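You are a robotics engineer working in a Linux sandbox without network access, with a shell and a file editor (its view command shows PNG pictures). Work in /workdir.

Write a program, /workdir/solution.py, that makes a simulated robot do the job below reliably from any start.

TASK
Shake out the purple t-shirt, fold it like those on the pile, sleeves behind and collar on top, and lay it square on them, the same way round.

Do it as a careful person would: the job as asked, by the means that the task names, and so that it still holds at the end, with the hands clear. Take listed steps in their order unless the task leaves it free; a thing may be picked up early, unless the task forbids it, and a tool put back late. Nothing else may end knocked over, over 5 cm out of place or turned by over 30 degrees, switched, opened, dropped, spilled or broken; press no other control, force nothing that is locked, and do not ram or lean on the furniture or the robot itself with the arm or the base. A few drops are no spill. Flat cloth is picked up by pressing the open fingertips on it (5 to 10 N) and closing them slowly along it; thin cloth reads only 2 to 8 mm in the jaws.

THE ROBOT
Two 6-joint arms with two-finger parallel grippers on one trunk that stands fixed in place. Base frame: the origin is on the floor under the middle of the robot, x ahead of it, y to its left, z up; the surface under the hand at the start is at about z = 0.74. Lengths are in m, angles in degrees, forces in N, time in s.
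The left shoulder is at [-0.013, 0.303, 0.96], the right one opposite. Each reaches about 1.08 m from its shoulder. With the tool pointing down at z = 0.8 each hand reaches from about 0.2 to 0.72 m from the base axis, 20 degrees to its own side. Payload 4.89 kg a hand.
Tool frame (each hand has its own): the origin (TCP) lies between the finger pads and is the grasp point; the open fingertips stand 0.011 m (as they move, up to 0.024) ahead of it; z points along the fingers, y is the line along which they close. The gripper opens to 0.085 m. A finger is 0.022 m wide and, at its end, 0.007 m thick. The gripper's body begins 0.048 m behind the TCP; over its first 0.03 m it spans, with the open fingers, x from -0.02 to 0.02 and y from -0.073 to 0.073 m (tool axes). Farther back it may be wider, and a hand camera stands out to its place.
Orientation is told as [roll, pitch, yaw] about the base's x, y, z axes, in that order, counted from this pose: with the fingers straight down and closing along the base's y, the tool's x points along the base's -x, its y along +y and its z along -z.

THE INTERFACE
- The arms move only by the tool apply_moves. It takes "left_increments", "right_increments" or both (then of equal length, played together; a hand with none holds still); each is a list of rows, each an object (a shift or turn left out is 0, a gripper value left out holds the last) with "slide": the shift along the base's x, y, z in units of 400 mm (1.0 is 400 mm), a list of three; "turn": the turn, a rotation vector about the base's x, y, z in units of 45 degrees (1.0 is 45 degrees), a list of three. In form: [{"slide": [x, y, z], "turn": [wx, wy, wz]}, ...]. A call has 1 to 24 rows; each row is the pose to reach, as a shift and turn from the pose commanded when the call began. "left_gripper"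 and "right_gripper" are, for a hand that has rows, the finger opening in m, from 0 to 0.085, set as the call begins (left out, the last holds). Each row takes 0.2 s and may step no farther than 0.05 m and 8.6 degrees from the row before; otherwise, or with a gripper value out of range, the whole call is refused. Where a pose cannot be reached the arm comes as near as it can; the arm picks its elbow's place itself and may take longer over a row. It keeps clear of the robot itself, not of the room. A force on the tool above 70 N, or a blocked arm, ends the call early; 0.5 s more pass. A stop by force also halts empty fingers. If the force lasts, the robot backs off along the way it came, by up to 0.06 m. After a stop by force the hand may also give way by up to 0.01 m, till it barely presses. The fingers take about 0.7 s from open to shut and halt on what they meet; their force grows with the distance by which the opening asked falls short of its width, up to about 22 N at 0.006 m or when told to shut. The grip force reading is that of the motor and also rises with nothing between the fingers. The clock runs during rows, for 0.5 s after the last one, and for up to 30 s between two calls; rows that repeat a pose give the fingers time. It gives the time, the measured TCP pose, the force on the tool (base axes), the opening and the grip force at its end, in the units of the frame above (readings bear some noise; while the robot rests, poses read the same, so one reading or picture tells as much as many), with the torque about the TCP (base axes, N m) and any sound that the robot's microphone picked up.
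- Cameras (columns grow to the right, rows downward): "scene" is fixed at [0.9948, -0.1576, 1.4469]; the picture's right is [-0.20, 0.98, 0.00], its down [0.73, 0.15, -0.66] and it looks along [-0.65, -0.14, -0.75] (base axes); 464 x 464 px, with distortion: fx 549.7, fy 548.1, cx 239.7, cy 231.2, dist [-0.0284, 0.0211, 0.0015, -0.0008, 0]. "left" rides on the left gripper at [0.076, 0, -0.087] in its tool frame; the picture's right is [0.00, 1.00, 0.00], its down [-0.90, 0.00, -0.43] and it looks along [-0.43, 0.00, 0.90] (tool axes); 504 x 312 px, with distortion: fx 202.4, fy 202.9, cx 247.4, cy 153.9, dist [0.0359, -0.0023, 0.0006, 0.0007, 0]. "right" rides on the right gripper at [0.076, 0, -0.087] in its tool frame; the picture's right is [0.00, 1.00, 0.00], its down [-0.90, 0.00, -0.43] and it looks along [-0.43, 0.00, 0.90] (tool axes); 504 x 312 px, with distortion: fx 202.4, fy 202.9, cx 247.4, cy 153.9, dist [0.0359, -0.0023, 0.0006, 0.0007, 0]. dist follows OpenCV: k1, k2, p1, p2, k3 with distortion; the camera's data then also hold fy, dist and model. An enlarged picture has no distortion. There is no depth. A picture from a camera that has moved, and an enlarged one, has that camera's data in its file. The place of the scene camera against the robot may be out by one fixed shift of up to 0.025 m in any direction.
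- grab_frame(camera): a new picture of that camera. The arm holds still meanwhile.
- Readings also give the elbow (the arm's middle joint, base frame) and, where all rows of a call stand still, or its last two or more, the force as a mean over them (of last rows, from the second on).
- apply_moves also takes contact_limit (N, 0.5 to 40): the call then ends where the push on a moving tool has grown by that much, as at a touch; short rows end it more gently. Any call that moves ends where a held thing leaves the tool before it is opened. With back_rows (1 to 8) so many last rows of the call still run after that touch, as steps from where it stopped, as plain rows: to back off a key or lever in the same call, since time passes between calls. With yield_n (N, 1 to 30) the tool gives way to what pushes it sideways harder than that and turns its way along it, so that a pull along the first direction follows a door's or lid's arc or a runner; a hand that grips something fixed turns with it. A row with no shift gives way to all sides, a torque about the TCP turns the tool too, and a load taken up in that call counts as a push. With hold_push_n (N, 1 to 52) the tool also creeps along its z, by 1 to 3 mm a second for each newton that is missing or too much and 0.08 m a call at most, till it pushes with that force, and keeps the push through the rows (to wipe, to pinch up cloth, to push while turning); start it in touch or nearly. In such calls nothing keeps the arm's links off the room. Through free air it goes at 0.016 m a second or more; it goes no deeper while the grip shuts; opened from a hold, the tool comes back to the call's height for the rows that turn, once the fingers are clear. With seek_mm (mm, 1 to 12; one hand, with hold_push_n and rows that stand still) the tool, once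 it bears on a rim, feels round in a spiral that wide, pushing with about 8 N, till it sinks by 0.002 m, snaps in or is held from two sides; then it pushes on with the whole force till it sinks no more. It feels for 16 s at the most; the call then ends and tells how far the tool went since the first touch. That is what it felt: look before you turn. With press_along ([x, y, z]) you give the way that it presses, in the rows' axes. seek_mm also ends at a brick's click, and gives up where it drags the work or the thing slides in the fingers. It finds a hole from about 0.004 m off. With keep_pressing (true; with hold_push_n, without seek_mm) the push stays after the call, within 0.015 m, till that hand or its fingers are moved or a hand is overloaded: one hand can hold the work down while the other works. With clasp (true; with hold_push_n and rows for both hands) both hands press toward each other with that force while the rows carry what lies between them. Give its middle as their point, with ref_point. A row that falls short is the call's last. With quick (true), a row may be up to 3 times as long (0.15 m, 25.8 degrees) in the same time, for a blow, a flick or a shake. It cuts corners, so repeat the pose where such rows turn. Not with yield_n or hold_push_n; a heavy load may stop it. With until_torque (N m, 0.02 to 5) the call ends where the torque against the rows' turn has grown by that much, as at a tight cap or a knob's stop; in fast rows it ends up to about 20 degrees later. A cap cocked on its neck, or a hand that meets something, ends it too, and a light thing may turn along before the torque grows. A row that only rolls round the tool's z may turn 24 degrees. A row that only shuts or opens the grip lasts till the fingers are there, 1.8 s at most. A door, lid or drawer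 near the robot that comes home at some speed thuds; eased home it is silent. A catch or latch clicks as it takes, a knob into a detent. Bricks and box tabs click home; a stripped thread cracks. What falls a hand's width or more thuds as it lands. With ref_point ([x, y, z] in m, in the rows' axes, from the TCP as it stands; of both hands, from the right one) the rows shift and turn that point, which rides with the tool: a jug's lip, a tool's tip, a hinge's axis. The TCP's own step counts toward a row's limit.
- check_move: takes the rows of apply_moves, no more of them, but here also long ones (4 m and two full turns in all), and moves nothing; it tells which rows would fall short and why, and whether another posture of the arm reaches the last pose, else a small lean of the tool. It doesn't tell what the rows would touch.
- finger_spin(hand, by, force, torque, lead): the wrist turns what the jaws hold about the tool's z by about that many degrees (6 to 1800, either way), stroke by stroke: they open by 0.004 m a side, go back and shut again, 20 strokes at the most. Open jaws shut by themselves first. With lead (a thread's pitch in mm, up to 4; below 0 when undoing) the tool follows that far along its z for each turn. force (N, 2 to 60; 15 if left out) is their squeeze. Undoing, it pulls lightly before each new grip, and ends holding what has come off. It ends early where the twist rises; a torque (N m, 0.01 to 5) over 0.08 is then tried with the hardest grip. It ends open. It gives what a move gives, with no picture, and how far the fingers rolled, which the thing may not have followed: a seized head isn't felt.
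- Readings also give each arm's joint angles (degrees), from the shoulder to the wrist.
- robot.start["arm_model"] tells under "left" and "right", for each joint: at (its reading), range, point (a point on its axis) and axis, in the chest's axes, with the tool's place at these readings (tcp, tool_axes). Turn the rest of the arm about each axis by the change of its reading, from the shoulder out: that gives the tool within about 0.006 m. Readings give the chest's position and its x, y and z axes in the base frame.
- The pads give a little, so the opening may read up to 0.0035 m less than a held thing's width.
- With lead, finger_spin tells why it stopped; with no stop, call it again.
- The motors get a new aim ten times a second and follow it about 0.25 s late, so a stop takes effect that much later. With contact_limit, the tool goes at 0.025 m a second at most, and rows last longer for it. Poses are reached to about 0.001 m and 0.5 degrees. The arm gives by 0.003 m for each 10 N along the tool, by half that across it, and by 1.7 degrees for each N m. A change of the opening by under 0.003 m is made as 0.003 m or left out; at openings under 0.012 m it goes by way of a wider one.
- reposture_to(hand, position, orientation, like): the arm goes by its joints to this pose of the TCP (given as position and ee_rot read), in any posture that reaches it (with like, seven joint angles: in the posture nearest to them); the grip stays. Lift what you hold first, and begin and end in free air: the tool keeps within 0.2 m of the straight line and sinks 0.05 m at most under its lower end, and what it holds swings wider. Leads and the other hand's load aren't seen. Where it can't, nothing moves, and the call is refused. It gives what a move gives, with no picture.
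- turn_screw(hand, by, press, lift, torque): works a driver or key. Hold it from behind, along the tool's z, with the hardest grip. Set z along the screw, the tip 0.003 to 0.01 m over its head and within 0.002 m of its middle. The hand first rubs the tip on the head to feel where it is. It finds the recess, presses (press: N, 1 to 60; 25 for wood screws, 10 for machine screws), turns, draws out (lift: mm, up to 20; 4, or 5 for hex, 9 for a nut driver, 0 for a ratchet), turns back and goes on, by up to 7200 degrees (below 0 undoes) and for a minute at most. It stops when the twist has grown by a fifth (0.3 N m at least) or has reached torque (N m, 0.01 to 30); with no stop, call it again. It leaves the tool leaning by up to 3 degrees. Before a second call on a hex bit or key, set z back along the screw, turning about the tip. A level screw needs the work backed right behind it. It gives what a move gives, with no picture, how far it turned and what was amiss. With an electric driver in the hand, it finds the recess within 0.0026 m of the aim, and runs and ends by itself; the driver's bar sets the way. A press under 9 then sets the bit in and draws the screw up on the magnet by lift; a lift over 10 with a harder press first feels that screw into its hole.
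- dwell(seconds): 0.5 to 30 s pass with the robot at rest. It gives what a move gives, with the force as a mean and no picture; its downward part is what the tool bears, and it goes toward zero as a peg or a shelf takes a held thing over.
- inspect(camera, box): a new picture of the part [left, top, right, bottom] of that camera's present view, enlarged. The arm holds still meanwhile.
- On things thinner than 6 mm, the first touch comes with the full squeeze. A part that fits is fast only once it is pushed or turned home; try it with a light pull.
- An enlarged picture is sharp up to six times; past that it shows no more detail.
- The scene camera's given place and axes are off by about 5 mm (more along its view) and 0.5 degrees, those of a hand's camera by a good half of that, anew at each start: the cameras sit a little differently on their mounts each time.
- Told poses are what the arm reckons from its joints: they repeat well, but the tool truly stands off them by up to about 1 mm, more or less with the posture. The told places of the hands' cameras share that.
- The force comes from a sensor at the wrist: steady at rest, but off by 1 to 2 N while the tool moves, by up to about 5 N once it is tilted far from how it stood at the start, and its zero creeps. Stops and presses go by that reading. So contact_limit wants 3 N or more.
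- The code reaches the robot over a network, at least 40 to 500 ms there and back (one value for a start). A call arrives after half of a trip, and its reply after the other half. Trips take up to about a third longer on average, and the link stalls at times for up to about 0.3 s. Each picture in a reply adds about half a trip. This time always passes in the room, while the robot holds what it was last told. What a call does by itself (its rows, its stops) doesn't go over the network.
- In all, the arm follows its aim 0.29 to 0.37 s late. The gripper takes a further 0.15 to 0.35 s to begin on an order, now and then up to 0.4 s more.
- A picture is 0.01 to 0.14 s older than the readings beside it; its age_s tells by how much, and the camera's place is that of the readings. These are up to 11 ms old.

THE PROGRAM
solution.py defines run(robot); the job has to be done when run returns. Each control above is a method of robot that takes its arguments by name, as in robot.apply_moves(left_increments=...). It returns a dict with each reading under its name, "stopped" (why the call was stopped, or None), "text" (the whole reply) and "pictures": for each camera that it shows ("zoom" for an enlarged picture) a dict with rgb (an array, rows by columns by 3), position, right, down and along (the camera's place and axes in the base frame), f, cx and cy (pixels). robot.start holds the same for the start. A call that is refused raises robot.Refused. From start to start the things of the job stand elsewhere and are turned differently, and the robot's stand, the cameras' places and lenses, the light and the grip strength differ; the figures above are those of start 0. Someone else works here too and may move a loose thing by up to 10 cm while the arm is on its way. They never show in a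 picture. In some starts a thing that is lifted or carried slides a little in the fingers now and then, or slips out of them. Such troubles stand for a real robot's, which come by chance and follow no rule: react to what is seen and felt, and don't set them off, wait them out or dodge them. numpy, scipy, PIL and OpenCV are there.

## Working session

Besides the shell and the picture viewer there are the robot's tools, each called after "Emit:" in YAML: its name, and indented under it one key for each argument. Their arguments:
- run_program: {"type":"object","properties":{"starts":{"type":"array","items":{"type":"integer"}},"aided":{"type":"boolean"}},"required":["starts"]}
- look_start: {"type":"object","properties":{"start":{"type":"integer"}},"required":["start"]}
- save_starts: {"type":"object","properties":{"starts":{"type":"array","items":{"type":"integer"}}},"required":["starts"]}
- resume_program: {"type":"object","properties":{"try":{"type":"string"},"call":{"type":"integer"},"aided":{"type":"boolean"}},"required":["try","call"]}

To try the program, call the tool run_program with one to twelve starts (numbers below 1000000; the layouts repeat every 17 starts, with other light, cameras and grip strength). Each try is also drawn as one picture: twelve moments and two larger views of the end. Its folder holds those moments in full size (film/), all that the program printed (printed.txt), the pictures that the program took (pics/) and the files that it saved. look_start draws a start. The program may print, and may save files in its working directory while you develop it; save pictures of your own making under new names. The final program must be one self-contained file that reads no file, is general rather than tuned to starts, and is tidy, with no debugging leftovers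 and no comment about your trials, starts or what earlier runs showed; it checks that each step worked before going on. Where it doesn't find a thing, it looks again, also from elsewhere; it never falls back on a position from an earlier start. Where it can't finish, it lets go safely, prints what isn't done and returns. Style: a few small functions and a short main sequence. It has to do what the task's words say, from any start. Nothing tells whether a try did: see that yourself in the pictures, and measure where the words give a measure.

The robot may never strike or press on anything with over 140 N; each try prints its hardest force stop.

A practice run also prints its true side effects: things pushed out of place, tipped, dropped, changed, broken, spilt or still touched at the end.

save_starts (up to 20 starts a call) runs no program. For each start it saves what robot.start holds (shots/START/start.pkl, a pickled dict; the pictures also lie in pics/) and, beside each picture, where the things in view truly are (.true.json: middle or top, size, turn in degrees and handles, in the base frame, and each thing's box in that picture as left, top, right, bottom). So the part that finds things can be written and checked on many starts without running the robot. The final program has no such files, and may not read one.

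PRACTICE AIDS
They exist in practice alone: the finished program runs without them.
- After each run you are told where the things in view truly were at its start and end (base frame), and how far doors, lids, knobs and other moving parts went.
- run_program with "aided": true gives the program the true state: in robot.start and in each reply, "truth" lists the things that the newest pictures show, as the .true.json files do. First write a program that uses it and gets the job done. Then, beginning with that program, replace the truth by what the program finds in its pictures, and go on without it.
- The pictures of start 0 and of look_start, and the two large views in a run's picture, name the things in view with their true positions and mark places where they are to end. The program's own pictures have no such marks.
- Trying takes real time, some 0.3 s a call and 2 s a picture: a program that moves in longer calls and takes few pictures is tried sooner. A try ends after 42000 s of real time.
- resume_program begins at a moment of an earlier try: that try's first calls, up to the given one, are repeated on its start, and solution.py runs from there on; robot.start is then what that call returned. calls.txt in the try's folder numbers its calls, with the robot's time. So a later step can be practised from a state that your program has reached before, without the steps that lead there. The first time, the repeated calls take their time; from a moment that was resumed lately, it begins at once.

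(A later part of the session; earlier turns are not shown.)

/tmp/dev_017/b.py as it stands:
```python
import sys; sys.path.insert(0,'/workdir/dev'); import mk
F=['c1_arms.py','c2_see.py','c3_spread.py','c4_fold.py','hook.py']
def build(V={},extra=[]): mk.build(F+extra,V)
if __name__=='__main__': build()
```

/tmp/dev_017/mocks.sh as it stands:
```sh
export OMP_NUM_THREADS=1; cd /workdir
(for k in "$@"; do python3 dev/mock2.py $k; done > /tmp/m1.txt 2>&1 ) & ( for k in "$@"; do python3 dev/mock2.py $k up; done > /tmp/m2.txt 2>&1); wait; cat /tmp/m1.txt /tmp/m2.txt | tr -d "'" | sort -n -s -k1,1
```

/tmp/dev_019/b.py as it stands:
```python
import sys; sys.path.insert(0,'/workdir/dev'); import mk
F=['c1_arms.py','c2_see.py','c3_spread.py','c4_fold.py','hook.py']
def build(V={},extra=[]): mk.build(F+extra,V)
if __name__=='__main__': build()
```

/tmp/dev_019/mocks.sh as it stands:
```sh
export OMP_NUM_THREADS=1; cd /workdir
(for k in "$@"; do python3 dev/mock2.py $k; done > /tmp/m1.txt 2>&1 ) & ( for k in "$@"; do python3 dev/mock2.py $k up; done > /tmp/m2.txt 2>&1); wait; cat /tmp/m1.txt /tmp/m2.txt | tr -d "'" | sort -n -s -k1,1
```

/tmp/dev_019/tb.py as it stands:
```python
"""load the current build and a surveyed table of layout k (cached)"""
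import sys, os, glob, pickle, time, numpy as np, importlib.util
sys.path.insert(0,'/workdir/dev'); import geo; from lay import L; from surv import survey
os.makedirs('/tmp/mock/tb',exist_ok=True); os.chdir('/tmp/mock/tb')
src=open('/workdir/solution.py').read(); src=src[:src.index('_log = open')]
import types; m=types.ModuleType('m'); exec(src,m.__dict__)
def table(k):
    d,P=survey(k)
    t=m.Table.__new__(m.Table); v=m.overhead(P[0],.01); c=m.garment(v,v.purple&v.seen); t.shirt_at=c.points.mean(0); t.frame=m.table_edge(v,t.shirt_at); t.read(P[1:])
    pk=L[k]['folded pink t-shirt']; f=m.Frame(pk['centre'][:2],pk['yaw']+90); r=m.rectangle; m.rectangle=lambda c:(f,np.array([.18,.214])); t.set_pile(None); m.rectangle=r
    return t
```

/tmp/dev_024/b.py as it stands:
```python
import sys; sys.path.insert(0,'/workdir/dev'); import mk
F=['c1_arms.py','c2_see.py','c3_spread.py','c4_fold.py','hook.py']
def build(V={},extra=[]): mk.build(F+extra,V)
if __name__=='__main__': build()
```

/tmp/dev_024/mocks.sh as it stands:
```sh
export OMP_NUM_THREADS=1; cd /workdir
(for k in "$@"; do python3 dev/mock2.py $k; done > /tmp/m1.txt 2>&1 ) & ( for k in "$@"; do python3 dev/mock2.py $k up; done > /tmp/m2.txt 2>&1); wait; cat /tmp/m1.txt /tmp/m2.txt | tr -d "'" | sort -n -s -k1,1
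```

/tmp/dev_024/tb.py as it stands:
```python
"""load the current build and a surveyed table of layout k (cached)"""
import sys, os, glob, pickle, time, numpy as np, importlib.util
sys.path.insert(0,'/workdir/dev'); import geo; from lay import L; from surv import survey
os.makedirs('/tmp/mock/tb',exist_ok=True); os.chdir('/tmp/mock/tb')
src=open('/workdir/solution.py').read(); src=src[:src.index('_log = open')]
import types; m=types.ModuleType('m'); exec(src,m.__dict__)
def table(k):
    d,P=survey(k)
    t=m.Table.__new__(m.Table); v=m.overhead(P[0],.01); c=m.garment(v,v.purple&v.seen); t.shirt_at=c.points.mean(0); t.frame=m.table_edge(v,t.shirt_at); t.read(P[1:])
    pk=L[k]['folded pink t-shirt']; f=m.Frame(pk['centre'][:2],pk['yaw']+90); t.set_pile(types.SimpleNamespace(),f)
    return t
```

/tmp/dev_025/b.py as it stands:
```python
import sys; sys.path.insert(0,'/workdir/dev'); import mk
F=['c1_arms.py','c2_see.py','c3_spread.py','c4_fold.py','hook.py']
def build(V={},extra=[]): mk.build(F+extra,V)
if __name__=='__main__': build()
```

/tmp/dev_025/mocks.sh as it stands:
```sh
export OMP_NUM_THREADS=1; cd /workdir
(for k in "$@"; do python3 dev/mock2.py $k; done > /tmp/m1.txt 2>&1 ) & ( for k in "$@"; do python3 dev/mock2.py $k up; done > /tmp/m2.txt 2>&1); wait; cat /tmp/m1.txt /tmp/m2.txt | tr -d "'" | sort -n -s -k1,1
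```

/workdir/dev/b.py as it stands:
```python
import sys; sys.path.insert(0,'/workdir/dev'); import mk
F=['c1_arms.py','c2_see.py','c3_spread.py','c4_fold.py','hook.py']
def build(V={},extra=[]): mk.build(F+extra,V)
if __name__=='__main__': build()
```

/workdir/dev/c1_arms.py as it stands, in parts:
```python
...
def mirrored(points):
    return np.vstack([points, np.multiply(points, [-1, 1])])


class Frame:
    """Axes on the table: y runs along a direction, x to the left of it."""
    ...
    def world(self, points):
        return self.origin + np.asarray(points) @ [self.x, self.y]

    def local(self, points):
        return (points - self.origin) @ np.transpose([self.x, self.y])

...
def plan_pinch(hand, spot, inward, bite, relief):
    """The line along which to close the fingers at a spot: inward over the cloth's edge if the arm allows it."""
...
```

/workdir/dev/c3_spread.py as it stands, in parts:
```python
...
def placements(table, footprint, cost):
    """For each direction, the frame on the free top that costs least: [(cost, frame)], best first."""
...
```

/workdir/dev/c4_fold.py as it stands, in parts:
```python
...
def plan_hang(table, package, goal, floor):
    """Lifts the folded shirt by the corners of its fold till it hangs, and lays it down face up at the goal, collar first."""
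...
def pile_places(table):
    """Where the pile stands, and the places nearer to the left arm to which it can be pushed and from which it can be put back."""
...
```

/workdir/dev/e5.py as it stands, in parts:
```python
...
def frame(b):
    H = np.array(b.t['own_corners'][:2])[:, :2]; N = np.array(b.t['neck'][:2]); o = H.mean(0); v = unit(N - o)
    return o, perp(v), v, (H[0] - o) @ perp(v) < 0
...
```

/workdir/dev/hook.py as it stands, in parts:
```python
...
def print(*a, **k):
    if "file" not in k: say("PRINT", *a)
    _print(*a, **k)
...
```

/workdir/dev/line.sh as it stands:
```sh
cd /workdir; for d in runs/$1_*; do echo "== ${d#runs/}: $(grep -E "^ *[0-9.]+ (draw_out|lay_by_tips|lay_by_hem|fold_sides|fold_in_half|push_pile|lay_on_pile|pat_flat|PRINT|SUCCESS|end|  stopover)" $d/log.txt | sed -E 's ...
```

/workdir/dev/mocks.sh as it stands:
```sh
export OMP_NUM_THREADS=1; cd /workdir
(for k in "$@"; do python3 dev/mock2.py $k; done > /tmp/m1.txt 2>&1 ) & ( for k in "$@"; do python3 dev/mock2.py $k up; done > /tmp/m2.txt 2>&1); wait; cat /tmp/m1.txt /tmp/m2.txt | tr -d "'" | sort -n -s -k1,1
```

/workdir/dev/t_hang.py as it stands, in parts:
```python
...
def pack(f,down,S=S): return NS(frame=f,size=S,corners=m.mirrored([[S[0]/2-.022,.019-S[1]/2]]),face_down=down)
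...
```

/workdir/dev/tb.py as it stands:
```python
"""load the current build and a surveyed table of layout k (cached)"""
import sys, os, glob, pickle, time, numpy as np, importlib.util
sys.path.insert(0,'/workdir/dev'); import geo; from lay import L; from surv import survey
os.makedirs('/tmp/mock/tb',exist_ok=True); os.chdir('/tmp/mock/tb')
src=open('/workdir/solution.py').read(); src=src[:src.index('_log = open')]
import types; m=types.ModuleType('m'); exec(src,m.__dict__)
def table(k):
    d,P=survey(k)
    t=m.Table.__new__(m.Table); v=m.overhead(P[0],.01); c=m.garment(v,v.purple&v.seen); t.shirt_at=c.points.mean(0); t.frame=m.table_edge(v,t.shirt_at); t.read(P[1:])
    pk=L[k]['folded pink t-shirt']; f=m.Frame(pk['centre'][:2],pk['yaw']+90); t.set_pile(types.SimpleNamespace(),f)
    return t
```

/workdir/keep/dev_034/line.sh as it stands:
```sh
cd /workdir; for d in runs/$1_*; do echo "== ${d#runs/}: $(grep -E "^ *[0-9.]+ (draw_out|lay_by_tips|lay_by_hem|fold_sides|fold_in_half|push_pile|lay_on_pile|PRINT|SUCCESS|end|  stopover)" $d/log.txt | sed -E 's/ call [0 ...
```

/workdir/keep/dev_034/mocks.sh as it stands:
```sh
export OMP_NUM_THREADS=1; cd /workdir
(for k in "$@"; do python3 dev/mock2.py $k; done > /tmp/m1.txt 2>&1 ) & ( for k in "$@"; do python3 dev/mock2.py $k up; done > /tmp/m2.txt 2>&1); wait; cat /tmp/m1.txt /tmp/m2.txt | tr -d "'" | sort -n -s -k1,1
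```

```bash
cd /workdir/dev; export OMP_NUM_THREADS=1; cat > t_h4.py <<'EOF'
from t_hang import *
t=table(0); G=m.pile_places(t)
P=m.placements(t, m.mirrored([[0.08, 0.09], [0.08, -0.11]]), lambda w,_:0)
stop=m.Frame(t.frame.world([.05,.18]),-96)
_pp=m.plan_paths
def pp(*a):
    o=_pp(*a); T.append({h[0]:round(p.trouble,3) for h,p in o.items()}); return o
m.plan_paths=pp
for dx,dy in ((0,0),(0,.015),(.005,.025),(.01,.02)):
    pk=pack(stop,False,S+[dx,dy]); print(dx,dy,[(h,[ (round(p.cost),p.askew) for c in stop.world(pk.corners) for p in [m.plan_pinch(h,c,stop.y,.05,t.relief)]]) for h in m.SIDE])
    for g in G[-4:]+G[9:12]:
        T=[]; p=m.plan_hang(t,pk,g,.042); print('   ',t.pile.local(g.origin).round(2),p and round(p.cost),T)
EOF
python3 t_h4.py
```

```text
0 0 [('left', [(3, np.int64(0)), (0, np.int64(0))]), ('right', [(0, np.int64(0)), (0, np.int64(0))])]
    [ 0.12 -0.09] None [{'l': np.float64(0.093), 'r': np.float64(0.005)}]
    [ 0.12 -0.12] None [{'l': np.float64(0.063), 'r': np.float64(0.005)}]
    [ 0.12 -0.15] None [{'l': np.float64(0.033), 'r': np.float64(0.005)}]
    [ 0.12 -0.18] 524 [{'l': np.float64(0.002), 'r': np.float64(0.005)}]
    [ 0.06 -0.09] None [{'l': np.float64(0.092), 'r': np.float64(0.005)}]
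    [ 0.06 -0.12] None [{'l': np.float64(0.061), 'r': np.float64(0.005)}]
    [ 0.06 -0.15] None [{'l': np.float64(0.031), 'r': np.float64(0.005)}]
0 0.015 [('left', [(3, np.int64(0)), (0, np.int64(0))]), ('right', [(0, np.int64(0)), (0, np.int64(0))])]
    [ 0.12 -0.09] None [{'l': np.float64(0.096), 'r': np.float64(0.003)}]
    [ 0.12 -0.12] None [{'l': np.float64(0.066), 'r': np.float64(0.003)}]
    [ 0.12 -0.15] None [{'l': np.float64(0.036), 'r': np.float64(0.003)}]
    [ 0.12 -0.18] None [{'l': np.float64(0.015), 'r': np.float64(0.003)}]
    [ 0.06 -0.09] None [{'l': np.float64(0.095), 'r': np.float64(0.003)}]
    [ 0.06 -0.12] None [{'l': np.float64(0.064), 'r': np.float64(0.003)}]
    [ 0.06 -0.15] None [{'l': np.float64(0.034), 'r': np.float64(0.003)}]
0.005 0.025 [('left', [(3, np.int64(0)), (0, np.int64(0))]), ('right', [(1, np.int64(0)), (0, np.int64(0))])]
    [ 0.12 -0.09] None [{'l': np.float64(0.099), 'r': np.float64(0.005)}]
    [ 0.12 -0.12] None [{'l': np.float64(0.069), 'r': np.float64(0.005)}]
    [ 0.12 -0.15] None [{'l': np.float64(0.038), 'r': np.float64(0.005)}]
    [ 0.12 -0.18] 551 [{'l': np.float64(0.008), 'r': np.float64(0.005)}]
    [ 0.06 -0.09] None [{'l': np.float64(0.097), 'r': np.float64(0.005)}]
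    [ 0.06 -0.12] None [{'l': np.float64(0.066), 'r': np.float64(0.005)}]
    [ 0.06 -0.15] None [{'l': np.float64(0.036), 'r': np.float64(0.005)}]
0.01 0.02 [('left', [(3, np.int64(0)), (0, np.int64(0))]), ('right', [(1, np.int64(0)), (0, np.int64(0))])]
    [ 0.12 -0.09] None [{'l': np.float64(0.098), 'r': np.float64(0.007)}]
    [ 0.12 -0.12] None [{'l': np.float64(0.068), 'r': np.float64(0.007)}]
    [ 0.12 -0.15] None [{'l': np.float64(0.037), 'r': np.float64(0.007)}]
    [ 0.12 -0.18] 586 [{'l': np.float64(0.007), 'r': np.float64(0.007)}]
    [ 0.06 -0.09] None [{'l': np.float64(0.096), 'r': np.float64(0.007)}]
    [ 0.06 -0.12] None [{'l': np.float64(0.065), 'r': np.float64(0.007)}]
    [ 0.06 -0.15] None [{'l': np.float64(0.035), 'r': np.float64(0.007)}]
```

```bash
cd /workdir; timeout 570 bash dev/mocks.sh 2 1; tail -3 /tmp/mock/2/log.txt; grep -l Traceback /tmp/mock/*/log.txt
```

```text
clock 281.7
clock 283.3
clock 283.3
clock 271.4
1 lay -70 [0.13 0.2 ] side (lr, 12) side (lr, 61, -40>80) half (lr, 103) placed (rl, 522, -139, [31, 53]) placed (rl, 737, -141, [31, 43]) placed (lr, 370, -10, [30, 43]) placed (rl, 478, -137, [31, 30]) placed (lr, 407, -11, [30, 48]) placed (lr, 429, -9, [30, 42]) Not done: the folded shirt could not be laid on the pile
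1 lay -180 [-0.04  0.47] side (l, 4) side (l, 4) side (lr, 46) half (rl, 60) placed (rl, 81, -31, [33, 37]) placed (rl, 81, -29, [33, 37]) placed (rl, 99, -29, [33, 31]) placed (rl, 118, -29, [33, 37]) placed (rl, 155, -28, [33, 33]) placed (rl, 227, -30, [33, 40]) Not done: the folded shirt could not be laid on the pile
2 lay 100 [-0.22  0.29] side (rl, 101) side (r, 5) side (r, 3) half (lr, 143, -20>40) placed (lr, 806, 39, [31, 23]) placed (lr, 842, 41, [31, 23]) placed (lr, 889, 40, [31, 22]) placed (lr, 902, 41, [31, 30]) placed (lr, 926, 10, [30, 27]) placed (lr, 947, 9, [30, 37]) Not done: the folded shirt could not be laid on the pile
2 lay -110 [0.14 0.33] side (lr, 204) side (r, 5) side (r, 2) half (rl, 219, 40>-80) placed (rl, 653, 19, [30, 10]) placed (rl, 657, 20, [30, 21]) placed (rl, 671, 19, [30, 16]) placed (rl, 678, 21, [30, 21]) placed (rl, 701, 19, [30, 16]) placed (rl, 772, 18, [30, 27]) Not done: the folded shirt could not be laid on the pile
 279.4 push_pile call 140
 279.4 PRINT Not done: the folded shirt could not be laid on the pile
 281.7 end
```

```bash
cd /workdir; grep -n "gripper_width" dev/mock1.py; sed -i -E 's/max\((a\[h\+._gripper.\]), *\.00[0-9]+\)/max(\1,.006)/' dev/mock1.py; grep -n "gripper_width" dev/mock1.py
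```

```text
26:            if h+'_gripper' in a: s.st[h+'_gripper_width']=max(a[h+'_gripper'],.002)
26:            if h+'_gripper' in a: s.st[h+'_gripper_width']=max(a[h+'_gripper'],.006)
```

```bash
cd /workdir; timeout 570 bash dev/mocks.sh 2 1; grep -l Traceback /tmp/mock/*/log.txt; tail -25 /tmp/mock/2/log.txt | cut -c1-220
```

```text
1 lay -70 [0.13 0.2 ] side (lr, 12) side (lr, 61, -40>80) half (lr, 103) placed (rl, 522, -139, [31, 53]) clock 209.7
1 lay -180 [-0.04  0.47] side (l, 4) side (l, 4) side (lr, 46) half (rl, 60) placed (rl, 81, -31, [33, 37]) clock 218.3
2 lay 100 [-0.22  0.29] side (rl, 101) side (r, 5) side (r, 3) half (lr, 143, -20>40) placed (lr, 806, 39, [31, 23]) placed (lr, 229, 42, [31, 0]) clock 296.1
2 lay -110 [0.14 0.33] side (lr, 204) side (r, 5) side (r, 2) half (rl, 219, 40>-80) placed (rl, 653, 19, [30, 10]) placed (lr, 178, -88, [30, 0]) clock 301.8
 251.4   rect [0.419, -0.438] -43.9 [0.182, 0.221] extent [[-0.095, -0.114], [0.094, 0.114]]
 251.4   faults {'of anothe': 0.37, 'off the p': 0.28, 'askew': 0.25, 'ragged': 0.23, 'not showi': 0.67} edges [[-0.091, -0.111], [0.089, 0.109]] pile [0.185, 0.224]
 251.4 pat_flat call 119
 251.4   rect [0.419, -0.438] -43.9 [0.182, 0.221] extent [[-0.095, -0.114], [0.094, 0.114]]
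 251.4   plan [[0.413, -0.349]] (1, []) cpu 0.4
 251.4       right closing -44 askew 0 from [0.413, -0.349, 0.042, 0.0, 0.0, 46.1] to [0.413, -0.349, 0.1, 0.0, 0.0, 46.1] leans [0, 0]
 258.6   plan [[0.33, -0.435]] (1, []) cpu 0.1
 258.6       right closing -44 askew 0 from [0.33, -0.435, 0.042, 0.0, 0.0, 46.1] to [0.33, -0.435, 0.1, 0.0, 0.0, 46.1] leans [0, 0]
 267.7   see purple 12 call 129 [0.418, -0.438] area 0.0405 emblem 36 whole True
 267.7   rect [0.419, -0.438] -43.9 [0.182, 0.221] extent [[-0.095, -0.114], [0.094, 0.114]]
 267.7   faults {'of anothe': 0.37, 'off the p': 0.28, 'askew': 0.25, 'ragged': 0.23, 'not showi': 0.67} edges [[-0.091, -0.111], [0.089, 0.109]] pile [0.185, 0.224]
 270.0   lowest 1 0.064 call 131 cam [0.36, -0.036]
 272.9   lowest -1 1.017 call 133 cam [-0.36, -0.036]
 272.9   rect [0.419, -0.438] -43.9 [0.182, 0.221] extent [[-0.095, -0.114], [0.094, 0.114]]
 272.9 push_pile call 133
 272.9   push ('right', 11, [0.323, -0.338, 0.007, -7.5, 22.5, 12.698], [0.424, -0.443, 0.007, -7.5, 22.5, 12.698])
 280.8   pile [0.503, -0.524] -45.9
 282.7   push ('right', 4, [0.6, -0.441, 0.006, 15.0, 15.0, -4.322], [0.495, -0.543, 0.006, 15.0, 15.0, -4.322])
 290.2   pile [0.417, -0.608] -45.9
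 294.2   see purple 13 call 143 [0.415, -0.607] area 0.0403 emblem 36 whole True
 294.2   rect [0.415, -0.607] -44.9 [0.181, 0.222] extent [[-0.094, -0.112], [0.094, 0.112]]
 294.2   pile [0.416, -0.608] -46.9
 294.2   rect [0.415, -0.607] -44.9 [0.181, 0.222] extent [[-0.094, -0.112], [0.094, 0.112]]
 294.2   faults {'of anothe': 0.42, 'off the p': 0.29, 'askew': 0.25, 'ragged': 0.19, 'not showi': 0.68} edges [[-0.09, -0.11], [0.09, 0.108]] pile [0.185, 0.224]
 296.1 end
```

```bash
cd /workdir; python3 dev/b.py; rm -rf keep/dev_035; cp -r dev keep/dev_035; grep -n "VARIANTS" solution.py | head
```

```text
[]
1319:    sc = VARIANTS and robot.start["pictures"].get("scene")
1320:    V.update(VARIANTS.get(str(round(float(sc["f"]) + float(sc["position"][0]), 3)), {}) if sc else {}); say(V); globals().update({k: v for k, v in V.items() if k.isupper()})
1325:VARIANTS = {}
```

Emit:
run_program:
  starts: [300,301,302,303,304,305,306,307,308,309,310,311]

```text
start 300: the program ran to its end; ended at 2170 s after 774 calls; force stops 0; side effects: none; picture: runs/035_start300/film.png
truly, at the start (base frame, m): purple t-shirt middle [0.731, -0.281, 0.775], its own corners (two of the hem, then the upper outer ends) [[0.767, -0.255, 0.741], [0.746, -0.305, 0.742], [0.656, -0.37, 0.741], [0.718, -0.212, 0.741]], the middle of its top edge [0.71, -0.302, 0.796], 18% lying open; folded pink t-shirt middle [0.447, -0.571, 0.771], turned -147.0 degrees; folded yellow t-shirt middle [0.44, -0.579, 0.75], turned -148.0 degrees
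truly, at the end (base frame, m): purple t-shirt middle [0.444, -0.568, 0.795], its own corners (two of the hem, then the upper outer ends) [[0.563, -0.644, 0.786], [0.391, -0.686, 0.772], [0.389, -0.659, 0.796], [0.492, -0.563, 0.795]], the middle of its top edge [0.514, -0.652, 0.785], 29% lying open; folded pink t-shirt middle [0.451, -0.568, 0.771], turned -151.0 degrees; folded yellow t-shirt middle [0.448, -0.572, 0.75], turned -152.0 degrees
Starting over: a corner of the shirt hangs down the pile's side
Starting over: a corner of the shirt hangs down the pile's side

start 301: the program ran to its end; ended at 455 s after 171 calls; force stops 0; side effects: none; picture: runs/035_start301/film.png
truly, at the start (base frame, m): purple t-shirt middle [0.731, -0.281, 0.775], its own corners (two of the hem, then the upper outer ends) [[0.767, -0.255, 0.741], [0.746, -0.305, 0.742], [0.656, -0.37, 0.741], [0.718, -0.212, 0.741]], the middle of its top edge [0.71, -0.302, 0.796], 18% lying open; folded pink t-shirt middle [0.477, -0.58, 0.771], turned -113.0 degrees; folded yellow t-shirt middle [0.476, -0.586, 0.75], turned -114.0 degrees
truly, at the end (base frame, m): purple t-shirt middle [0.442, -0.566, 0.797], its own corners (two of the hem, then the upper outer ends) [[0.515, -0.555, 0.785], [0.46, -0.666, 0.786], [0.475, -0.627, 0.806], [0.468, -0.541, 0.794]], the middle of its top edge [0.558, -0.619, 0.784], 29% lying open; folded pink t-shirt middle [0.454, -0.572, 0.771], turned -113.0 degrees; folded yellow t-shirt middle [0.455, -0.576, 0.75], turned -114.0 degrees

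start 302: the program ran to its end; ended at 528 s after 188 calls; force stops 0; side effects: none; picture: runs/035_start302/film.png
truly, at the start (base frame, m): purple t-shirt middle [0.696, -0.321, 0.772], its own corners (two of the hem, then the upper outer ends) [[0.636, -0.269, 0.741], [0.693, -0.314, 0.741], [0.661, -0.425, 0.741], [0.711, -0.228, 0.741]], the middle of its top edge [0.739, -0.397, 0.745], 20% lying open; folded pink t-shirt middle [0.454, -0.589, 0.771], turned -115.0 degrees; folded yellow t-shirt middle [0.456, -0.593, 0.75], turned -116.0 degrees
truly, at the end (base frame, m): purple t-shirt middle [0.435, -0.586, 0.796], its own corners (two of the hem, then the upper outer ends) [[0.53, -0.59, 0.786], [0.462, -0.691, 0.783], [0.421, -0.661, 0.799], [0.472, -0.562, 0.79]], the middle of its top edge [0.538, -0.651, 0.783], 29% lying open; folded pink t-shirt middle [0.458, -0.587, 0.771], turned -119.0 degrees; folded yellow t-shirt middle [0.462, -0.589, 0.75], turned -120.0 degrees

start 303: the program ran to its end; ended at 1042 s after 354 calls; force stops 0; side effects: none; picture: runs/035_start303/film.png
truly, at the start (base frame, m): purple t-shirt middle [0.696, -0.321, 0.772], its own corners (two of the hem, then the upper outer ends) [[0.636, -0.269, 0.741], [0.693, -0.314, 0.741], [0.661, -0.425, 0.741], [0.711, -0.228, 0.741]], the middle of its top edge [0.739, -0.397, 0.745], 20% lying open; folded pink t-shirt middle [0.405, -0.557, 0.771], turned -134.0 degrees; folded yellow t-shirt middle [0.405, -0.562, 0.75], turned -135.0 degrees
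truly, at the end (base frame, m): purple t-shirt middle [0.401, -0.552, 0.797], its own corners (two of the hem, then the upper outer ends) [[0.516, -0.576, 0.783], [0.417, -0.641, 0.785], [0.422, -0.555, 0.792], [0.427, -0.603, 0.808]], the middle of its top edge [0.491, -0.626, 0.783], 28% lying open; folded pink t-shirt middle [0.406, -0.563, 0.771], turned -133.0 degrees; folded yellow t-shirt middle [0.407, -0.567, 0.75], turned -134.0 degrees
Starting over: a corner of the shirt hangs down the pile's side

start 304: the program ran to its end; ended at 593 s after 207 calls; force stops 0; side effects: none; picture: runs/035_start304/film.png
truly, at the start (base frame, m): purple t-shirt middle [0.616, 0.142, 0.775], its own corners (two of the hem, then the upper outer ends) [[0.609, 0.098, 0.741], [0.589, 0.148, 0.742], [0.607, 0.258, 0.741], [0.674, 0.102, 0.741]], the middle of its top edge [0.617, 0.172, 0.796], 19% lying open; washing tub middle [0.586, 0.518, 0.782], turned -91.0 degrees; folded pink t-shirt middle [0.621, -0.225, 0.771], turned -115.0 degrees; folded yellow t-shirt middle [0.62, -0.225, 0.75], turned -116.0 degrees; gingham towel middle [0.951, 0.504, 0.761], its own corners [[0.94, 0.53, 0.741], [1.022, 0.379, 0.746], [0.883, 0.4, 0.741], [0.913, 0.668, 0.743]], 21% lying open
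truly, at the end (base frame, m): purple t-shirt middle [0.614, -0.224, 0.795], its own corners (two of the hem, then the upper outer ends) [[0.716, -0.231, 0.791], [0.685, -0.301, 0.791], [0.624, -0.292, 0.798], [0.671, -0.188, 0.796]], the middle of its top edge [0.714, -0.275, 0.783], 28% lying open; washing tub middle [0.586, 0.518, 0.782], turned -91.0 degrees; folded pink t-shirt middle [0.621, -0.225, 0.771], turned -115.0 degrees; folded yellow t-shirt middle [0.62, -0.225, 0.75], turned -116.0 degrees

start 305: the program ran to its end; ended at 359 s after 130 calls; force stops 0; side effects: none; picture: runs/035_start305/film.png
truly, at the start (base frame, m): purple t-shirt middle [0.713, -0.229, 0.775], its own corners (two of the hem, then the upper outer ends) [[0.677, -0.255, 0.741], [0.698, -0.206, 0.742], [0.788, -0.141, 0.741], [0.726, -0.298, 0.741]], the middle of its top edge [0.734, -0.208, 0.796], 19% lying open; folded pink t-shirt middle [0.463, -0.52, 0.771], turned -105.0 degrees; folded yellow t-shirt middle [0.461, -0.527, 0.75], turned -107.0 degrees
truly, at the end (base frame, m): purple t-shirt middle [0.44, -0.516, 0.794], its own corners (two of the hem, then the upper outer ends) [[0.53, -0.484, 0.788], [0.493, -0.605, 0.789], [0.492, -0.547, 0.794], [0.446, -0.515, 0.792]], the middle of its top edge [0.563, -0.535, 0.783], 32% lying open; folded pink t-shirt middle [0.463, -0.52, 0.771], turned -106.0 degrees; folded yellow t-shirt middle [0.461, -0.527, 0.75], turned -107.0 degrees

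start 306: the program ran to its end; ended at 1676 s after 633 calls; force stops 0; side effects: tee pile was pushed out of place; picture: runs/035_start306/film.png
truly, at the start (base frame, m): purple t-shirt middle [0.731, -0.352, 0.775], its own corners (two of the hem, then the upper outer ends) [[0.767, -0.326, 0.741], [0.746, -0.375, 0.742], [0.656, -0.44, 0.741], [0.718, -0.283, 0.741]], the middle of its top edge [0.71, -0.372, 0.796], 18% lying open; folded pink t-shirt middle [0.453, -0.656, 0.771], turned -153.0 degrees; folded yellow t-shirt middle [0.45, -0.659, 0.75], turned -154.0 degrees
truly, at the end (base frame, m): purple t-shirt middle [0.343, -0.577, 0.797], its own corners (two of the hem, then the upper outer ends) [[0.447, -0.565, 0.796], [0.362, -0.636, 0.783], [0.397, -0.613, 0.794], [0.395, -0.537, 0.794]], the middle of its top edge [0.452, -0.649, 0.783], 31% lying open; folded pink t-shirt middle [0.358, -0.59, 0.771], turned -127.0 degrees; folded yellow t-shirt middle [0.363, -0.589, 0.75], turned -129.0 degrees
Starting over: the shirt on the pile is of another size
Starting over: the shirt on the pile is of another size
Starting over: the shirt could not be folded in half
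Not done: the pile could not be pushed back to its place

start 307: the program ran to its end; ended at 1121 s after 429 calls; force stops 0; side effects: none; picture: runs/035_start307/film.png
truly, at the start (base frame, m): purple t-shirt middle [0.669, 0.165, 0.772], its own corners (two of the hem, then the upper outer ends) [[0.59, 0.159, 0.741], [0.662, 0.168, 0.741], [0.718, 0.066, 0.741], [0.614, 0.241, 0.741]], the middle of its top edge [0.753, 0.141, 0.745], 20% lying open; folded pink t-shirt middle [0.685, -0.235, 0.771], turned -121.0 degrees; folded yellow t-shirt middle [0.682, -0.236, 0.75], turned -122.0 degrees; washing tub middle [0.624, 0.552, 0.782], turned -97.0 degrees
truly, at the end (base frame, m): purple t-shirt middle [0.682, -0.219, 0.797], its own corners (two of the hem, then the upper outer ends) [[0.802, -0.207, 0.795], [0.684, -0.321, 0.789], [0.678, -0.278, 0.806], [0.749, -0.202, 0.796]], the middle of its top edge [0.78, -0.29, 0.783], 30% lying open; washing tub middle [0.624, 0.552, 0.782], turned -97.0 degrees; folded pink t-shirt middle [0.697, -0.233, 0.771], turned -123.0 degrees
Starting over: a corner of the shirt hangs down the pile's side

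start 308: the program ran to its end; ended at 820 s after 310 calls; force stops 0; side effects: none; picture: runs/035_start308/film.png
truly, at the start (base frame, m): purple t-shirt middle [0.678, -0.335, 0.775], its own corners (two of the hem, then the upper outer ends) [[0.642, -0.361, 0.741], [0.663, -0.312, 0.742], [0.752, -0.247, 0.741], [0.69, -0.404, 0.741]], the middle of its top edge [0.699, -0.315, 0.796], 19% lying open; folded pink t-shirt middle [0.417, -0.608, 0.771], turned -134.0 degrees; folded yellow t-shirt middle [0.417, -0.613, 0.75], turned -135.0 degrees
truly, at the end (base frame, m): purple t-shirt middle [0.411, -0.618, 0.796], its own corners (two of the hem, then the upper outer ends) [[0.519, -0.625, 0.798], [0.456, -0.704, 0.792], [0.448, -0.659, 0.791], [0.416, -0.651, 0.804]], the middle of its top edge [0.521, -0.666, 0.783], 30% lying open; folded pink t-shirt middle [0.422, -0.622, 0.771], turned -125.0 degrees; folded yellow t-shirt middle [0.431, -0.621, 0.75], turned -126.0 degrees

start 309: the program ran to its end; ended at 389 s after 139 calls; force stops 0; side effects: none; picture: runs/035_start309/film.png
truly, at the start (base frame, m): purple t-shirt middle [0.716, 0.218, 0.775], its own corners (two of the hem, then the upper outer ends) [[0.723, 0.262, 0.741], [0.743, 0.212, 0.742], [0.725, 0.102, 0.741], [0.658, 0.258, 0.741]], the middle of its top edge [0.715, 0.188, 0.796], 18% lying open; washing tub middle [0.711, 0.566, 0.782], turned -110.0 degrees; folded pink t-shirt middle [0.706, -0.168, 0.771], turned -120.0 degrees; folded yellow t-shirt middle [0.704, -0.168, 0.75], turned -121.0 degrees
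truly, at the end (base frame, m): purple t-shirt middle [0.698, -0.163, 0.795], its own corners (two of the hem, then the upper outer ends) [[0.813, -0.17, 0.795], [0.721, -0.266, 0.787], [0.701, -0.201, 0.787], [0.749, -0.151, 0.788]], the middle of its top edge [0.802, -0.209, 0.786], 29% lying open; washing tub middle [0.711, 0.566, 0.782], turned -110.0 degrees

start 310: the program ran to its end; ended at 2320 s after 821 calls; force stops 0; side effects: none; picture: runs/035_start310/film.png
truly, at the start (base frame, m): purple t-shirt middle [0.696, -0.387, 0.775], its own corners (two of the hem, then the upper outer ends) [[0.732, -0.361, 0.741], [0.71, -0.411, 0.742], [0.621, -0.476, 0.741], [0.683, -0.318, 0.741]], the middle of its top edge [0.675, -0.408, 0.796], 18% lying open; folded pink t-shirt middle [0.442, -0.67, 0.771], turned -123.0 degrees; folded yellow t-shirt middle [0.447, -0.672, 0.75], turned -124.0 degrees
truly, at the end (base frame, m): purple t-shirt middle [0.659, -0.436, 0.746], its own corners (two of the hem, then the upper outer ends) [[0.679, -0.705, 0.742], [0.48, -0.575, 0.741], [0.5, -0.247, 0.748], [0.866, -0.465, 0.741]], the middle of its top edge [0.751, -0.263, 0.742], 85% lying open; folded pink t-shirt middle [0.452, -0.675, 0.771], turned -123.0 degrees; folded yellow t-shirt middle [0.458, -0.674, 0.75], turned -124.0 degrees
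Starting over: the folded shirt is not of the pile's shape
Starting over: the shirt on the pile is of another size
Starting over: a corner of the shirt hangs down the pile's side
Not done: a side would not stay folded in

start 311: the program ran to its end; ended at 414 s after 131 calls; force stops 0; side effects: none; picture: runs/035_start311/film.png
truly, at the start (base frame, m): purple t-shirt middle [0.616, 0.168, 0.775], its own corners (two of the hem, then the upper outer ends) [[0.623, 0.212, 0.741], [0.643, 0.162, 0.742], [0.626, 0.052, 0.741], [0.558, 0.208, 0.741]], the middle of its top edge [0.615, 0.138, 0.796], 18% lying open; folded pink t-shirt middle [0.585, -0.243, 0.771], turned -71.0 degrees; folded yellow t-shirt middle [0.589, -0.245, 0.75], turned -72.0 degrees; washing tub middle [0.602, 0.562, 0.782], turned -78.0 degrees
truly, at the end (base frame, m): purple t-shirt middle [0.578, -0.25, 0.796], its own corners (two of the hem, then the upper outer ends) [[0.644, -0.197, 0.791], [0.687, -0.26, 0.79], [0.633, -0.306, 0.794], [0.587, -0.197, 0.797]], the middle of its top edge [0.685, -0.22, 0.783], 27% lying open; washing tub middle [0.602, 0.562, 0.782], turned -78.0 degrees; folded pink t-shirt middle [0.585, -0.243, 0.771], turned -71.0 degrees; folded yellow t-shirt middle [0.589, -0.245, 0.75], turned -72.0 degrees
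```

```bash
cd /workdir; bash dev/line.sh 035; for d in runs/035_*; do echo "== $d"; grep -E "faults|lowest|STOP|FORCE|TRAVEL FAILED|Traceback" $d/log.txt | sed "s/{'centre.*//" | cut -c1-230; done
```

```text
== 035_start300: 50:draw 90:tips 126:hem 169:hem 207:hem 246:hem 288:sides 362:half 392:lay_on_pile 392:push_pile 444:pat_flat 477:push_pile 489:Starting over: a corner of the shirt hangs down the pile's side 491:draw 529:tips 565:draw 601:tips 635:draw 673:tips 713:tips 751:hem 754:hem 757:tips 790:hem 829:hem 871:tips 915:tips 952:draw 990:tips 1031:tips 1069:draw 1110:tips 1145:tips 1186:hem 1229:hem 1270:tips 1308:hem 1350:sides 1419:half 1458:lay_on_pile 1458:push_pile 1520:pat_flat 1558:push_pile 1570:Starting over: a corner of the shirt hangs down the pile's side 1572:draw 1592:draw 1636:tips 1669:draw 1707:tips 1745:tips 1783:hem 1823:hem 1863:sides 1932:half 1962:lay_on_pile 1962:stopover 2034:push_pile 2101:pat_flat 2142:push_pile 2166:SUCCESS 2169:end 
== 035_start301: 47:draw 81:tips 111:tips 146:hem 185:hem 219:sides 275:half 300:lay_on_pile 300:stopover 349:push_pile 408:pat_flat 441:push_pile 453:SUCCESS 455:end 
== 035_start302: 47:draw 78:tips 114:tips 157:hem 199:hem 237:hem 276:sides 335:half 364:lay_on_pile 364:stopover 419:push_pile 476:pat_flat 513:push_pile 526:SUCCESS 528:end 
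== 035_start303: 51:draw 90:tips 132:tips 181:hem 226:hem 272:sides 338:half 376:lay_on_pile 376:push_pile 430:pat_flat 464:push_pile 475:Starting over: a corner of the shirt hangs down the pile's side 478:draw 513:tips 552:tips 555:draw 590:tips 624:tips 662:hem 708:hem 748:hem 788:sides 858:half 936:lay_on_pile 936:push_pile 986:pat_flat 1021:push_pile 1038:SUCCESS 1041:end 
== 035_start304: 49:draw 84:tips 116:tips 151:draw 182:tips 213:tips 244:draw 277:tips 311:tips 344:hem 378:sides 422:half 448:lay_on_pile 448:stopover 556:pat_flat 590:SUCCESS 593:end 
== 035_start305: 46:draw 75:tips 106:hem 140:sides 201:half 231:lay_on_pile 231:stopover 324:pat_flat 356:SUCCESS 358:end 
== 035_start306: 46:draw 79:tips 116:tips 157:hem 192:hem 235:sides 299:half 330:lay_on_pile 330:stopover 395:push_pile 462:push_pile 482:** shirt on the pile is of another size 485:draw 520:tips 555:tips 587:hem 629:hem 666:sides 724:half 751:lay_on_pile 751:stopover 815:push_pile 890:pat_flat 911:push_pile 930:** shirt on the pile is of another size 935:draw 967:tips 1000:draw 1030:hem 1067:hem 1069:hem 1071:tips 1100:hem 1138:sides 1202:half 1210:** shirt could not be folded in half 1212:draw 1243:tips 1275:draw 1309:tips 1341:hem 1379:hem 1418:hem 1456:sides 1522:half 1560:lay_on_pile 1560:push_pile 1628:pat_flat 1657:push_pile 1669:push_pile 1671:push_pile 1673:Not done: the pile could not be pushed back to its place 1675:end 
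== 035_start307: 48:draw 81:tips 110:tips 140:draw 174:tips 209:hem 252:hem 293:hem 329:hem 376:sides 419:half 455:lay_on_pile 499:pat_flat 528:push_pile 528:Starting over: a corner of the shirt hangs down the pile's side 531:draw 565:tips 567:draw 600:tips 630:tips 660:draw 698:tips 729:tips 765:hem 800:tips 834:hem 881:hem 925:hem 968:sides 1011:half 1042:lay_on_pile 1083:pat_flat 1118:SUCCESS 1121:end 
== 035_start308: 46:draw 75:tips 110:tips 141:draw 171:tips 206:tips 240:hem 242:hem 244:tips 246:draw 278:tips 308:tips 343:draw 377:tips 408:hem 446:hem 480:tips 509:hem 549:sides 607:half 638:lay_on_pile 638:stopover 703:push_pile 768:pat_flat 796:push_pile 817:SUCCESS 820:end 
== 035_start309: 47:draw 76:tips 105:tips 139:hem 177:sides 238:half 263:lay_on_pile 263:stopover 360:pat_flat 386:SUCCESS 388:end 
== 035_start310: 48:draw 81:tips 112:tips 151:hem 186:hem 224:sides 285:half 318:lay_on_pile 318:stopover 372:push_pile 372:** folded shirt is not of the pile's shape 375:draw 407:tips 441:tips 480:draw 513:tips 545:hem 583:sides 666:half 699:lay_on_pile 699:stopover 751:push_pile 821:push_pile 842:** shirt on the pile is of another size 845:draw 882:tips 916:tips 951:hem 1001:hem 1042:hem 1088:sides 1155:half 1202:lay_on_pile 1202:stopover 1268:push_pile 1344:pat_flat 1376:push_pile 1400:Starting over: a corner of the shirt hangs down the pile's side 1406:draw 1444:tips 1479:tips 1518:draw 1554:tips 1586:tips 1617:hem 1656:hem 1658:hem 1661:tips 1693:hem 1729:hem 1769:tips 1807:tips 1840:hem 1877:tips 1909:draw 1941:tips 1975:tips 2008:draw 2041:tips 2072:tips 2110:hem 2150:hem 2193:hem 2232:tips 2234:hem 2276:sides 2317:Not done: a side would not stay folded in 2320:end 
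== 035_start311: 51:draw 84:tips 116:tips 155:hem 195:sides 243:half 271:lay_on_pile 271:stopover 372:pat_flat 410:SUCCESS 414:end 
== runs/035_start300
 444.8   faults {'of anothe': 0.81, 'off the p': 0.76, 'askew': 0.12, 'ragged': 0.54, 'not showi': 0.72} edges [[-0.101, -0.125], [0.099, 0.105]] pile [0.178, 0.211]
 473.8   faults {'of anothe': 0.79, 'off the p': 0.78, 'askew': 0.12, 'ragged': 0.58, 'not showi': 0.72} edges [[-0.101, -0.126], [0.099, 0.105]] pile [0.178, 0.211]
 477.0   lowest 1 0.011 call 167 cam [0.359, -0.036]
1520.7   faults {'of anothe': 0.74, 'off the p': 0.54, 'askew': 0.25, 'ragged': 0.54, 'not showi': 0.69} edges [[-0.095, -0.118], [0.104, 0.116]] pile [0.178, 0.211]
1554.9   faults {'of anothe': 0.88, 'off the p': 0.53, 'askew': 0.25, 'ragged': 0.59, 'not showi': 0.66} edges [[-0.096, -0.12], [0.104, 0.115]] pile [0.178, 0.211]
1558.2   lowest 1 0.003 call 552 cam [0.36, -0.037]
2101.7   faults {'of anothe': 0.8, 'off the p': 0.8, 'askew': 0.38, 'ragged': 0.52, 'not showi': 0.97} edges [[-0.109, -0.091], [0.093, 0.11]] pile [0.178, 0.21]
2135.9   faults {'of anothe': 0.81, 'off the p': 0.8, 'askew': 0.62, 'ragged': 0.67, 'not showi': 0.73} edges [[-0.109, -0.098], [0.093, 0.109]] pile [0.178, 0.21]
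2139.2   lowest 1 0.058 call 761 cam [0.36, -0.037]
2142.9   lowest -1 0.015 call 763 cam [-0.36, -0.037]
2166.6   faults {'of anothe': 0.73, 'off the p': 0.78, 'askew': 0.62, 'ragged': 0.63, 'not showi': 0.73} edges [[-0.109, -0.099], [0.092, 0.11]] pile [0.178, 0.21]
== runs/035_start301
 408.5   faults {'of anothe': 0.12, 'off the p': 0.52, 'askew': 0.62, 'ragged': 0.52, 'not showi': 0.81} edges [[-0.103, -0.101], [0.09, 0.116]] pile [0.179, 0.215]
 435.7   faults {'of anothe': 0.17, 'off the p': 0.46, 'askew': 0.62, 'ragged': 0.53, 'not showi': 0.81} edges [[-0.103, -0.107], [0.09, 0.114]] pile [0.179, 0.215]
 438.3   lowest 1 0.066 call 162 cam [0.361, -0.036]
 441.4   lowest -1 0.053 call 164 cam [-0.36, -0.036]
 453.2   faults {'of anothe': 0.13, 'off the p': 0.43, 'askew': 0.62, 'ragged': 0.5, 'not showi': 0.79} edges [[-0.102, -0.108], [0.088, 0.114]] pile [0.179, 0.215]
== runs/035_start302
 476.2   faults {'of anothe': 0.67, 'off the p': 0.93, 'askew': 0.5, 'ragged': 0.58, 'not showi': 0.74} edges [[-0.111, -0.109], [0.086, 0.103]] pile [0.174, 0.209]
 507.0   faults {'of anothe': 0.7, 'off the p': 0.93, 'askew': 0.38, 'ragged': 0.66, 'not showi': 0.73} edges [[-0.111, -0.114], [0.086, 0.102]] pile [0.174, 0.209]
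 509.6   lowest 1 0.059 call 179 cam [0.361, -0.037]
 513.0   lowest -1 0.023 call 181 cam [-0.36, -0.037]
 526.1   faults {'of anothe': 0.64, 'off the p': 0.94, 'askew': 0.38, 'ragged': 0.66, 'not showi': 0.74} edges [[-0.111, -0.113], [0.086, 0.102]] pile [0.174, 0.209]
== runs/035_start303
 430.3   faults {'of anothe': 0.66, 'off the p': 0.45, 'askew': 0.25, 'ragged': 0.56, 'not showi': 0.79} edges [[-0.102, -0.11], [0.097, 0.11]] pile [0.178, 0.211]
 460.6   faults {'of anothe': 0.63, 'off the p': 0.46, 'askew': 0.0, 'ragged': 0.5, 'not showi': 0.73} edges [[-0.102, -0.114], [0.096, 0.11]] pile [0.178, 0.211]
 464.1   lowest 1 -0.008 call 154 cam [0.36, -0.037]
 872.0    STOP 291 stopped in row 4 (left hand): the arm was blocked (forearm on something outside); the commanded pose is now the measured one
 986.2   faults {'of anothe': 0.49, 'off the p': 0.49, 'askew': 0.12, 'ragged': 0.46, 'not showi': 0.79} edges [[-0.092, -0.101], [0.103, 0.104]] pile [0.178, 0.211]
1014.4   faults {'of anothe': 0.44, 'off the p': 0.48, 'askew': 0.25, 'ragged': 0.5, 'not showi': 0.76} edges [[-0.092, -0.104], [0.103, 0.104]] pile [0.178, 0.211]
1017.9   lowest 1 0.043 call 345 cam [0.361, -0.037]
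1021.8   lowest -1 0.051 call 347 cam [-0.36, -0.037]
1038.3   faults {'of anothe': 0.4, 'off the p': 0.43, 'askew': 0.25, 'ragged': 0.56, 'not showi': 0.76} edges [[-0.092, -0.104], [0.101, 0.105]] pile [0.178, 0.211]
== runs/035_start304
 556.6   faults {'of anothe': 0.25, 'off the p': 0.35, 'askew': 0.38, 'ragged': 0.53, 'not showi': 0.75} edges [[-0.1, -0.102], [0.086, 0.108]] pile [0.179, 0.211]
 584.2   faults {'of anothe': 0.17, 'off the p': 0.36, 'askew': 0.38, 'ragged': 0.64, 'not showi': 0.75} edges [[-0.1, -0.105], [0.087, 0.107]] pile [0.179, 0.211]
 587.4   lowest 1 0.063 call 204 cam [0.361, -0.036]
 590.7   lowest -1 0.045 call 206 cam [-0.361, -0.037]
== runs/035_start305
 324.7   faults {'of anothe': 0.49, 'off the p': 0.38, 'askew': 0.0, 'ragged': 0.66, 'not showi': 0.79} edges [[-0.098, -0.115], [0.092, 0.101]] pile [0.174, 0.207]
 350.4   faults {'of anothe': 0.48, 'off the p': 0.51, 'askew': 0.0, 'ragged': 0.64, 'not showi': 0.78} edges [[-0.098, -0.118], [0.093, 0.101]] pile [0.174, 0.207]
 352.9   lowest 1 0.039 call 127 cam [0.359, -0.036]
 356.0   lowest -1 0.027 call 129 cam [-0.36, -0.036]
== runs/035_start306
 462.2   faults {'of anothe': 1.38, 'off the p': 0.87, 'askew': 0.5, 'ragged': 0.65, 'not showi': 0.69} edges [[-0.112, -0.115], [0.107, 0.111]] pile [0.179, 0.215]
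 890.3   faults {'of anothe': 1.21, 'off the p': 0.66, 'askew': 0.12, 'ragged': 0.69, 'not showi': 0.78} edges [[-0.108, -0.118], [0.108, 0.111]] pile [0.181, 0.213]
 911.2   faults {'of anothe': 1.14, 'off the p': 0.66, 'askew': 0.12, 'ragged': 0.68, 'not showi': 0.78} edges [[-0.107, -0.124], [0.107, 0.11]] pile [0.181, 0.213]
1628.3   faults {'of anothe': 0.62, 'off the p': 0.51, 'askew': 0.0, 'ragged': 0.51, 'not showi': 0.76} edges [[-0.094, -0.121], [0.095, 0.112]] pile [0.179, 0.213]
1652.1   faults {'of anothe': 0.65, 'off the p': 0.57, 'askew': 0.0, 'ragged': 0.57, 'not showi': 0.75} edges [[-0.095, -0.122], [0.094, 0.111]] pile [0.179, 0.213]
1654.6   lowest 1 0.045 call 620 cam [0.361, -0.036]
1657.7   lowest -1 0.066 call 622 cam [-0.36, -0.037]
1669.3   faults {'of anothe': 0.66, 'off the p': 0.55, 'askew': 0.0, 'ragged': 0.6, 'not showi': 0.73} edges [[-0.096, -0.122], [0.096, 0.111]] pile [0.179, 0.213]
1671.3   faults {'of anothe': 0.67, 'off the p': 0.59, 'askew': 0.0, 'ragged': 0.46, 'not showi': 0.75} edges [[-0.095, -0.123], [0.095, 0.111]] pile [0.179, 0.213]
1673.3   faults {'of anothe': 0.7, 'off the p': 0.56, 'askew': 0.0, 'ragged': 0.52, 'not showi': 0.75} edges [[-0.096, -0.122], [0.094, 0.112]] pile [0.179, 0.213]
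== runs/035_start307
 499.1   faults {'of anothe': 0.26, 'off the p': 0.23, 'askew': 0.25, 'ragged': 0.58, 'not showi': 0.73} edges [[-0.091, -0.109], [0.096, 0.111]] pile [0.177, 0.209]
 525.1   faults {'of anothe': 0.32, 'off the p': 0.22, 'askew': 0.25, 'ragged': 0.63, 'not showi': 0.73} edges [[-0.092, -0.111], [0.096, 0.111]] pile [0.177, 0.209]
 528.1   lowest 1 0.004 call 197 cam [0.355, -0.084]
1083.9   faults {'of anothe': 0.26, 'off the p': 0.44, 'askew': 0.38, 'ragged': 0.68, 'not showi': 0.75} edges [[-0.091, -0.117], [0.097, 0.103]] pile [0.178, 0.209]
1112.4   faults {'of anothe': 0.25, 'off the p': 0.48, 'askew': 0.12, 'ragged': 0.6, 'not showi': 0.75} edges [[-0.094, -0.118], [0.096, 0.102]] pile [0.178, 0.209]
1115.6   lowest 1 0.042 call 426 cam [0.349, -0.108]
1118.8   lowest -1 0.039 call 428 cam [-0.359, -0.037]
== runs/035_start308
 120.3    STOP 38 stopped in row 8 (right hand): the arm was blocked (hand on something outside); the commanded pose is now the measured one
 122.7    STOP 39 stopped in row 3 (right hand): the arm was blocked; the commanded pose is now the measured one
 768.0   faults {'of anothe': 0.81, 'off the p': 0.54, 'askew': 0.25, 'ragged': 0.83, 'not showi': 0.68} edges [[-0.105, -0.104], [0.1, 0.11]] pile [0.18, 0.212]
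 791.1   faults {'of anothe': 0.87, 'off the p': 0.55, 'askew': 0.0, 'ragged': 0.78, 'not showi': 0.68} edges [[-0.105, -0.107], [0.1, 0.11]] pile [0.18, 0.212]
 793.6   lowest 1 0.055 call 297 cam [0.359, -0.035]
 796.7   lowest -1 0.043 call 299 cam [-0.36, -0.037]
 817.8   faults {'of anothe': 0.78, 'off the p': 0.5, 'askew': 0.0, 'ragged': 0.88, 'not showi': 0.68} edges [[-0.104, -0.107], [0.1, 0.112]] pile [0.18, 0.212]
== runs/035_start309
 360.1   faults {'of anothe': 0.65, 'off the p': 0.61, 'askew': 0.25, 'ragged': 0.64, 'not showi': 0.74} edges [[-0.106, -0.1], [0.094, 0.108]] pile [0.179, 0.212]
 380.7   faults {'of anothe': 0.68, 'off the p': 0.61, 'askew': 0.0, 'ragged': 0.55, 'not showi': 0.72} edges [[-0.106, -0.103], [0.094, 0.108]] pile [0.179, 0.212]
 383.6   lowest 1 0.045 call 136 cam [0.351, -0.084]
 386.4   lowest -1 0.03 call 138 cam [-0.36, -0.036]
== runs/035_start310
 821.3   faults {'of anothe': 1.87, 'off the p': 1.03, 'askew': 0.25, 'ragged': 0.88, 'not showi': 0.96} edges [[-0.114, -0.11], [0.113, 0.097]] pile [0.177, 0.211]
1344.1   faults {'of anothe': 0.85, 'off the p': 0.77, 'askew': 0.25, 'ragged': 0.73, 'not showi': 0.76} edges [[-0.108, -0.109], [0.094, 0.102]] pile [0.177, 0.211]
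1369.7   faults {'of anothe': 0.83, 'off the p': 0.76, 'askew': 0.38, 'ragged': 0.79, 'not showi': 0.73} edges [[-0.108, -0.112], [0.095, 0.101]] pile [0.177, 0.211]
1372.9   lowest 1 0.046 call 477 cam [0.36, -0.036]
1376.4   lowest -1 -0.004 call 479 cam [-0.36, -0.036]
== runs/035_start311
 372.6   faults {'of anothe': 0.27, 'off the p': 0.38, 'askew': 0.12, 'ragged': 0.44, 'not showi': 0.77} edges [[-0.097, -0.103], [0.083, 0.106]] pile [0.176, 0.21]
 404.0   faults {'of anothe': 0.17, 'off the p': 0.38, 'askew': 0.25, 'ragged': 0.43, 'not showi': 0.77} edges [[-0.098, -0.105], [0.083, 0.105]] pile [0.176, 0.21]
 407.4   lowest 1 0.062 call 128 cam [0.359, -0.036]
 410.8   lowest -1 0.05 call 130 cam [-0.36, -0.036]
```

```bash
cd /workdir; ls -ld --time-style=full-iso solution.py keep/dev_035 | awk '{print $6,$7,$9}'; for d in runs/035_*; do stat -c '%y %n' $d/log.txt $d/film.png | cut -c1-19,36-; done | sort | sed -n '1,3p;$p'; echo; stat -c '%y %n' runs/034_*/film.png | cut -c1-19,36- | sort | tail -1; uptime
```

```text
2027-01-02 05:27:37.367536916 keep/dev_035
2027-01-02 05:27:37.339196993 solution.py
1970-01-01 00:00:00 runs/035_start300/film.png
1970-01-01 00:00:00 runs/035_start301/film.png
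1970-01-01 00:00:00 runs/035_start302/film.png
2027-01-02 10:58:37 runs/035_start310/log.txt

1970-01-01 00:00:00 runs/034_start50/film.png
 21:27:51 up 1 day,  6:19,  0 users,  load average: 0.04, 0.03, 0.00
```

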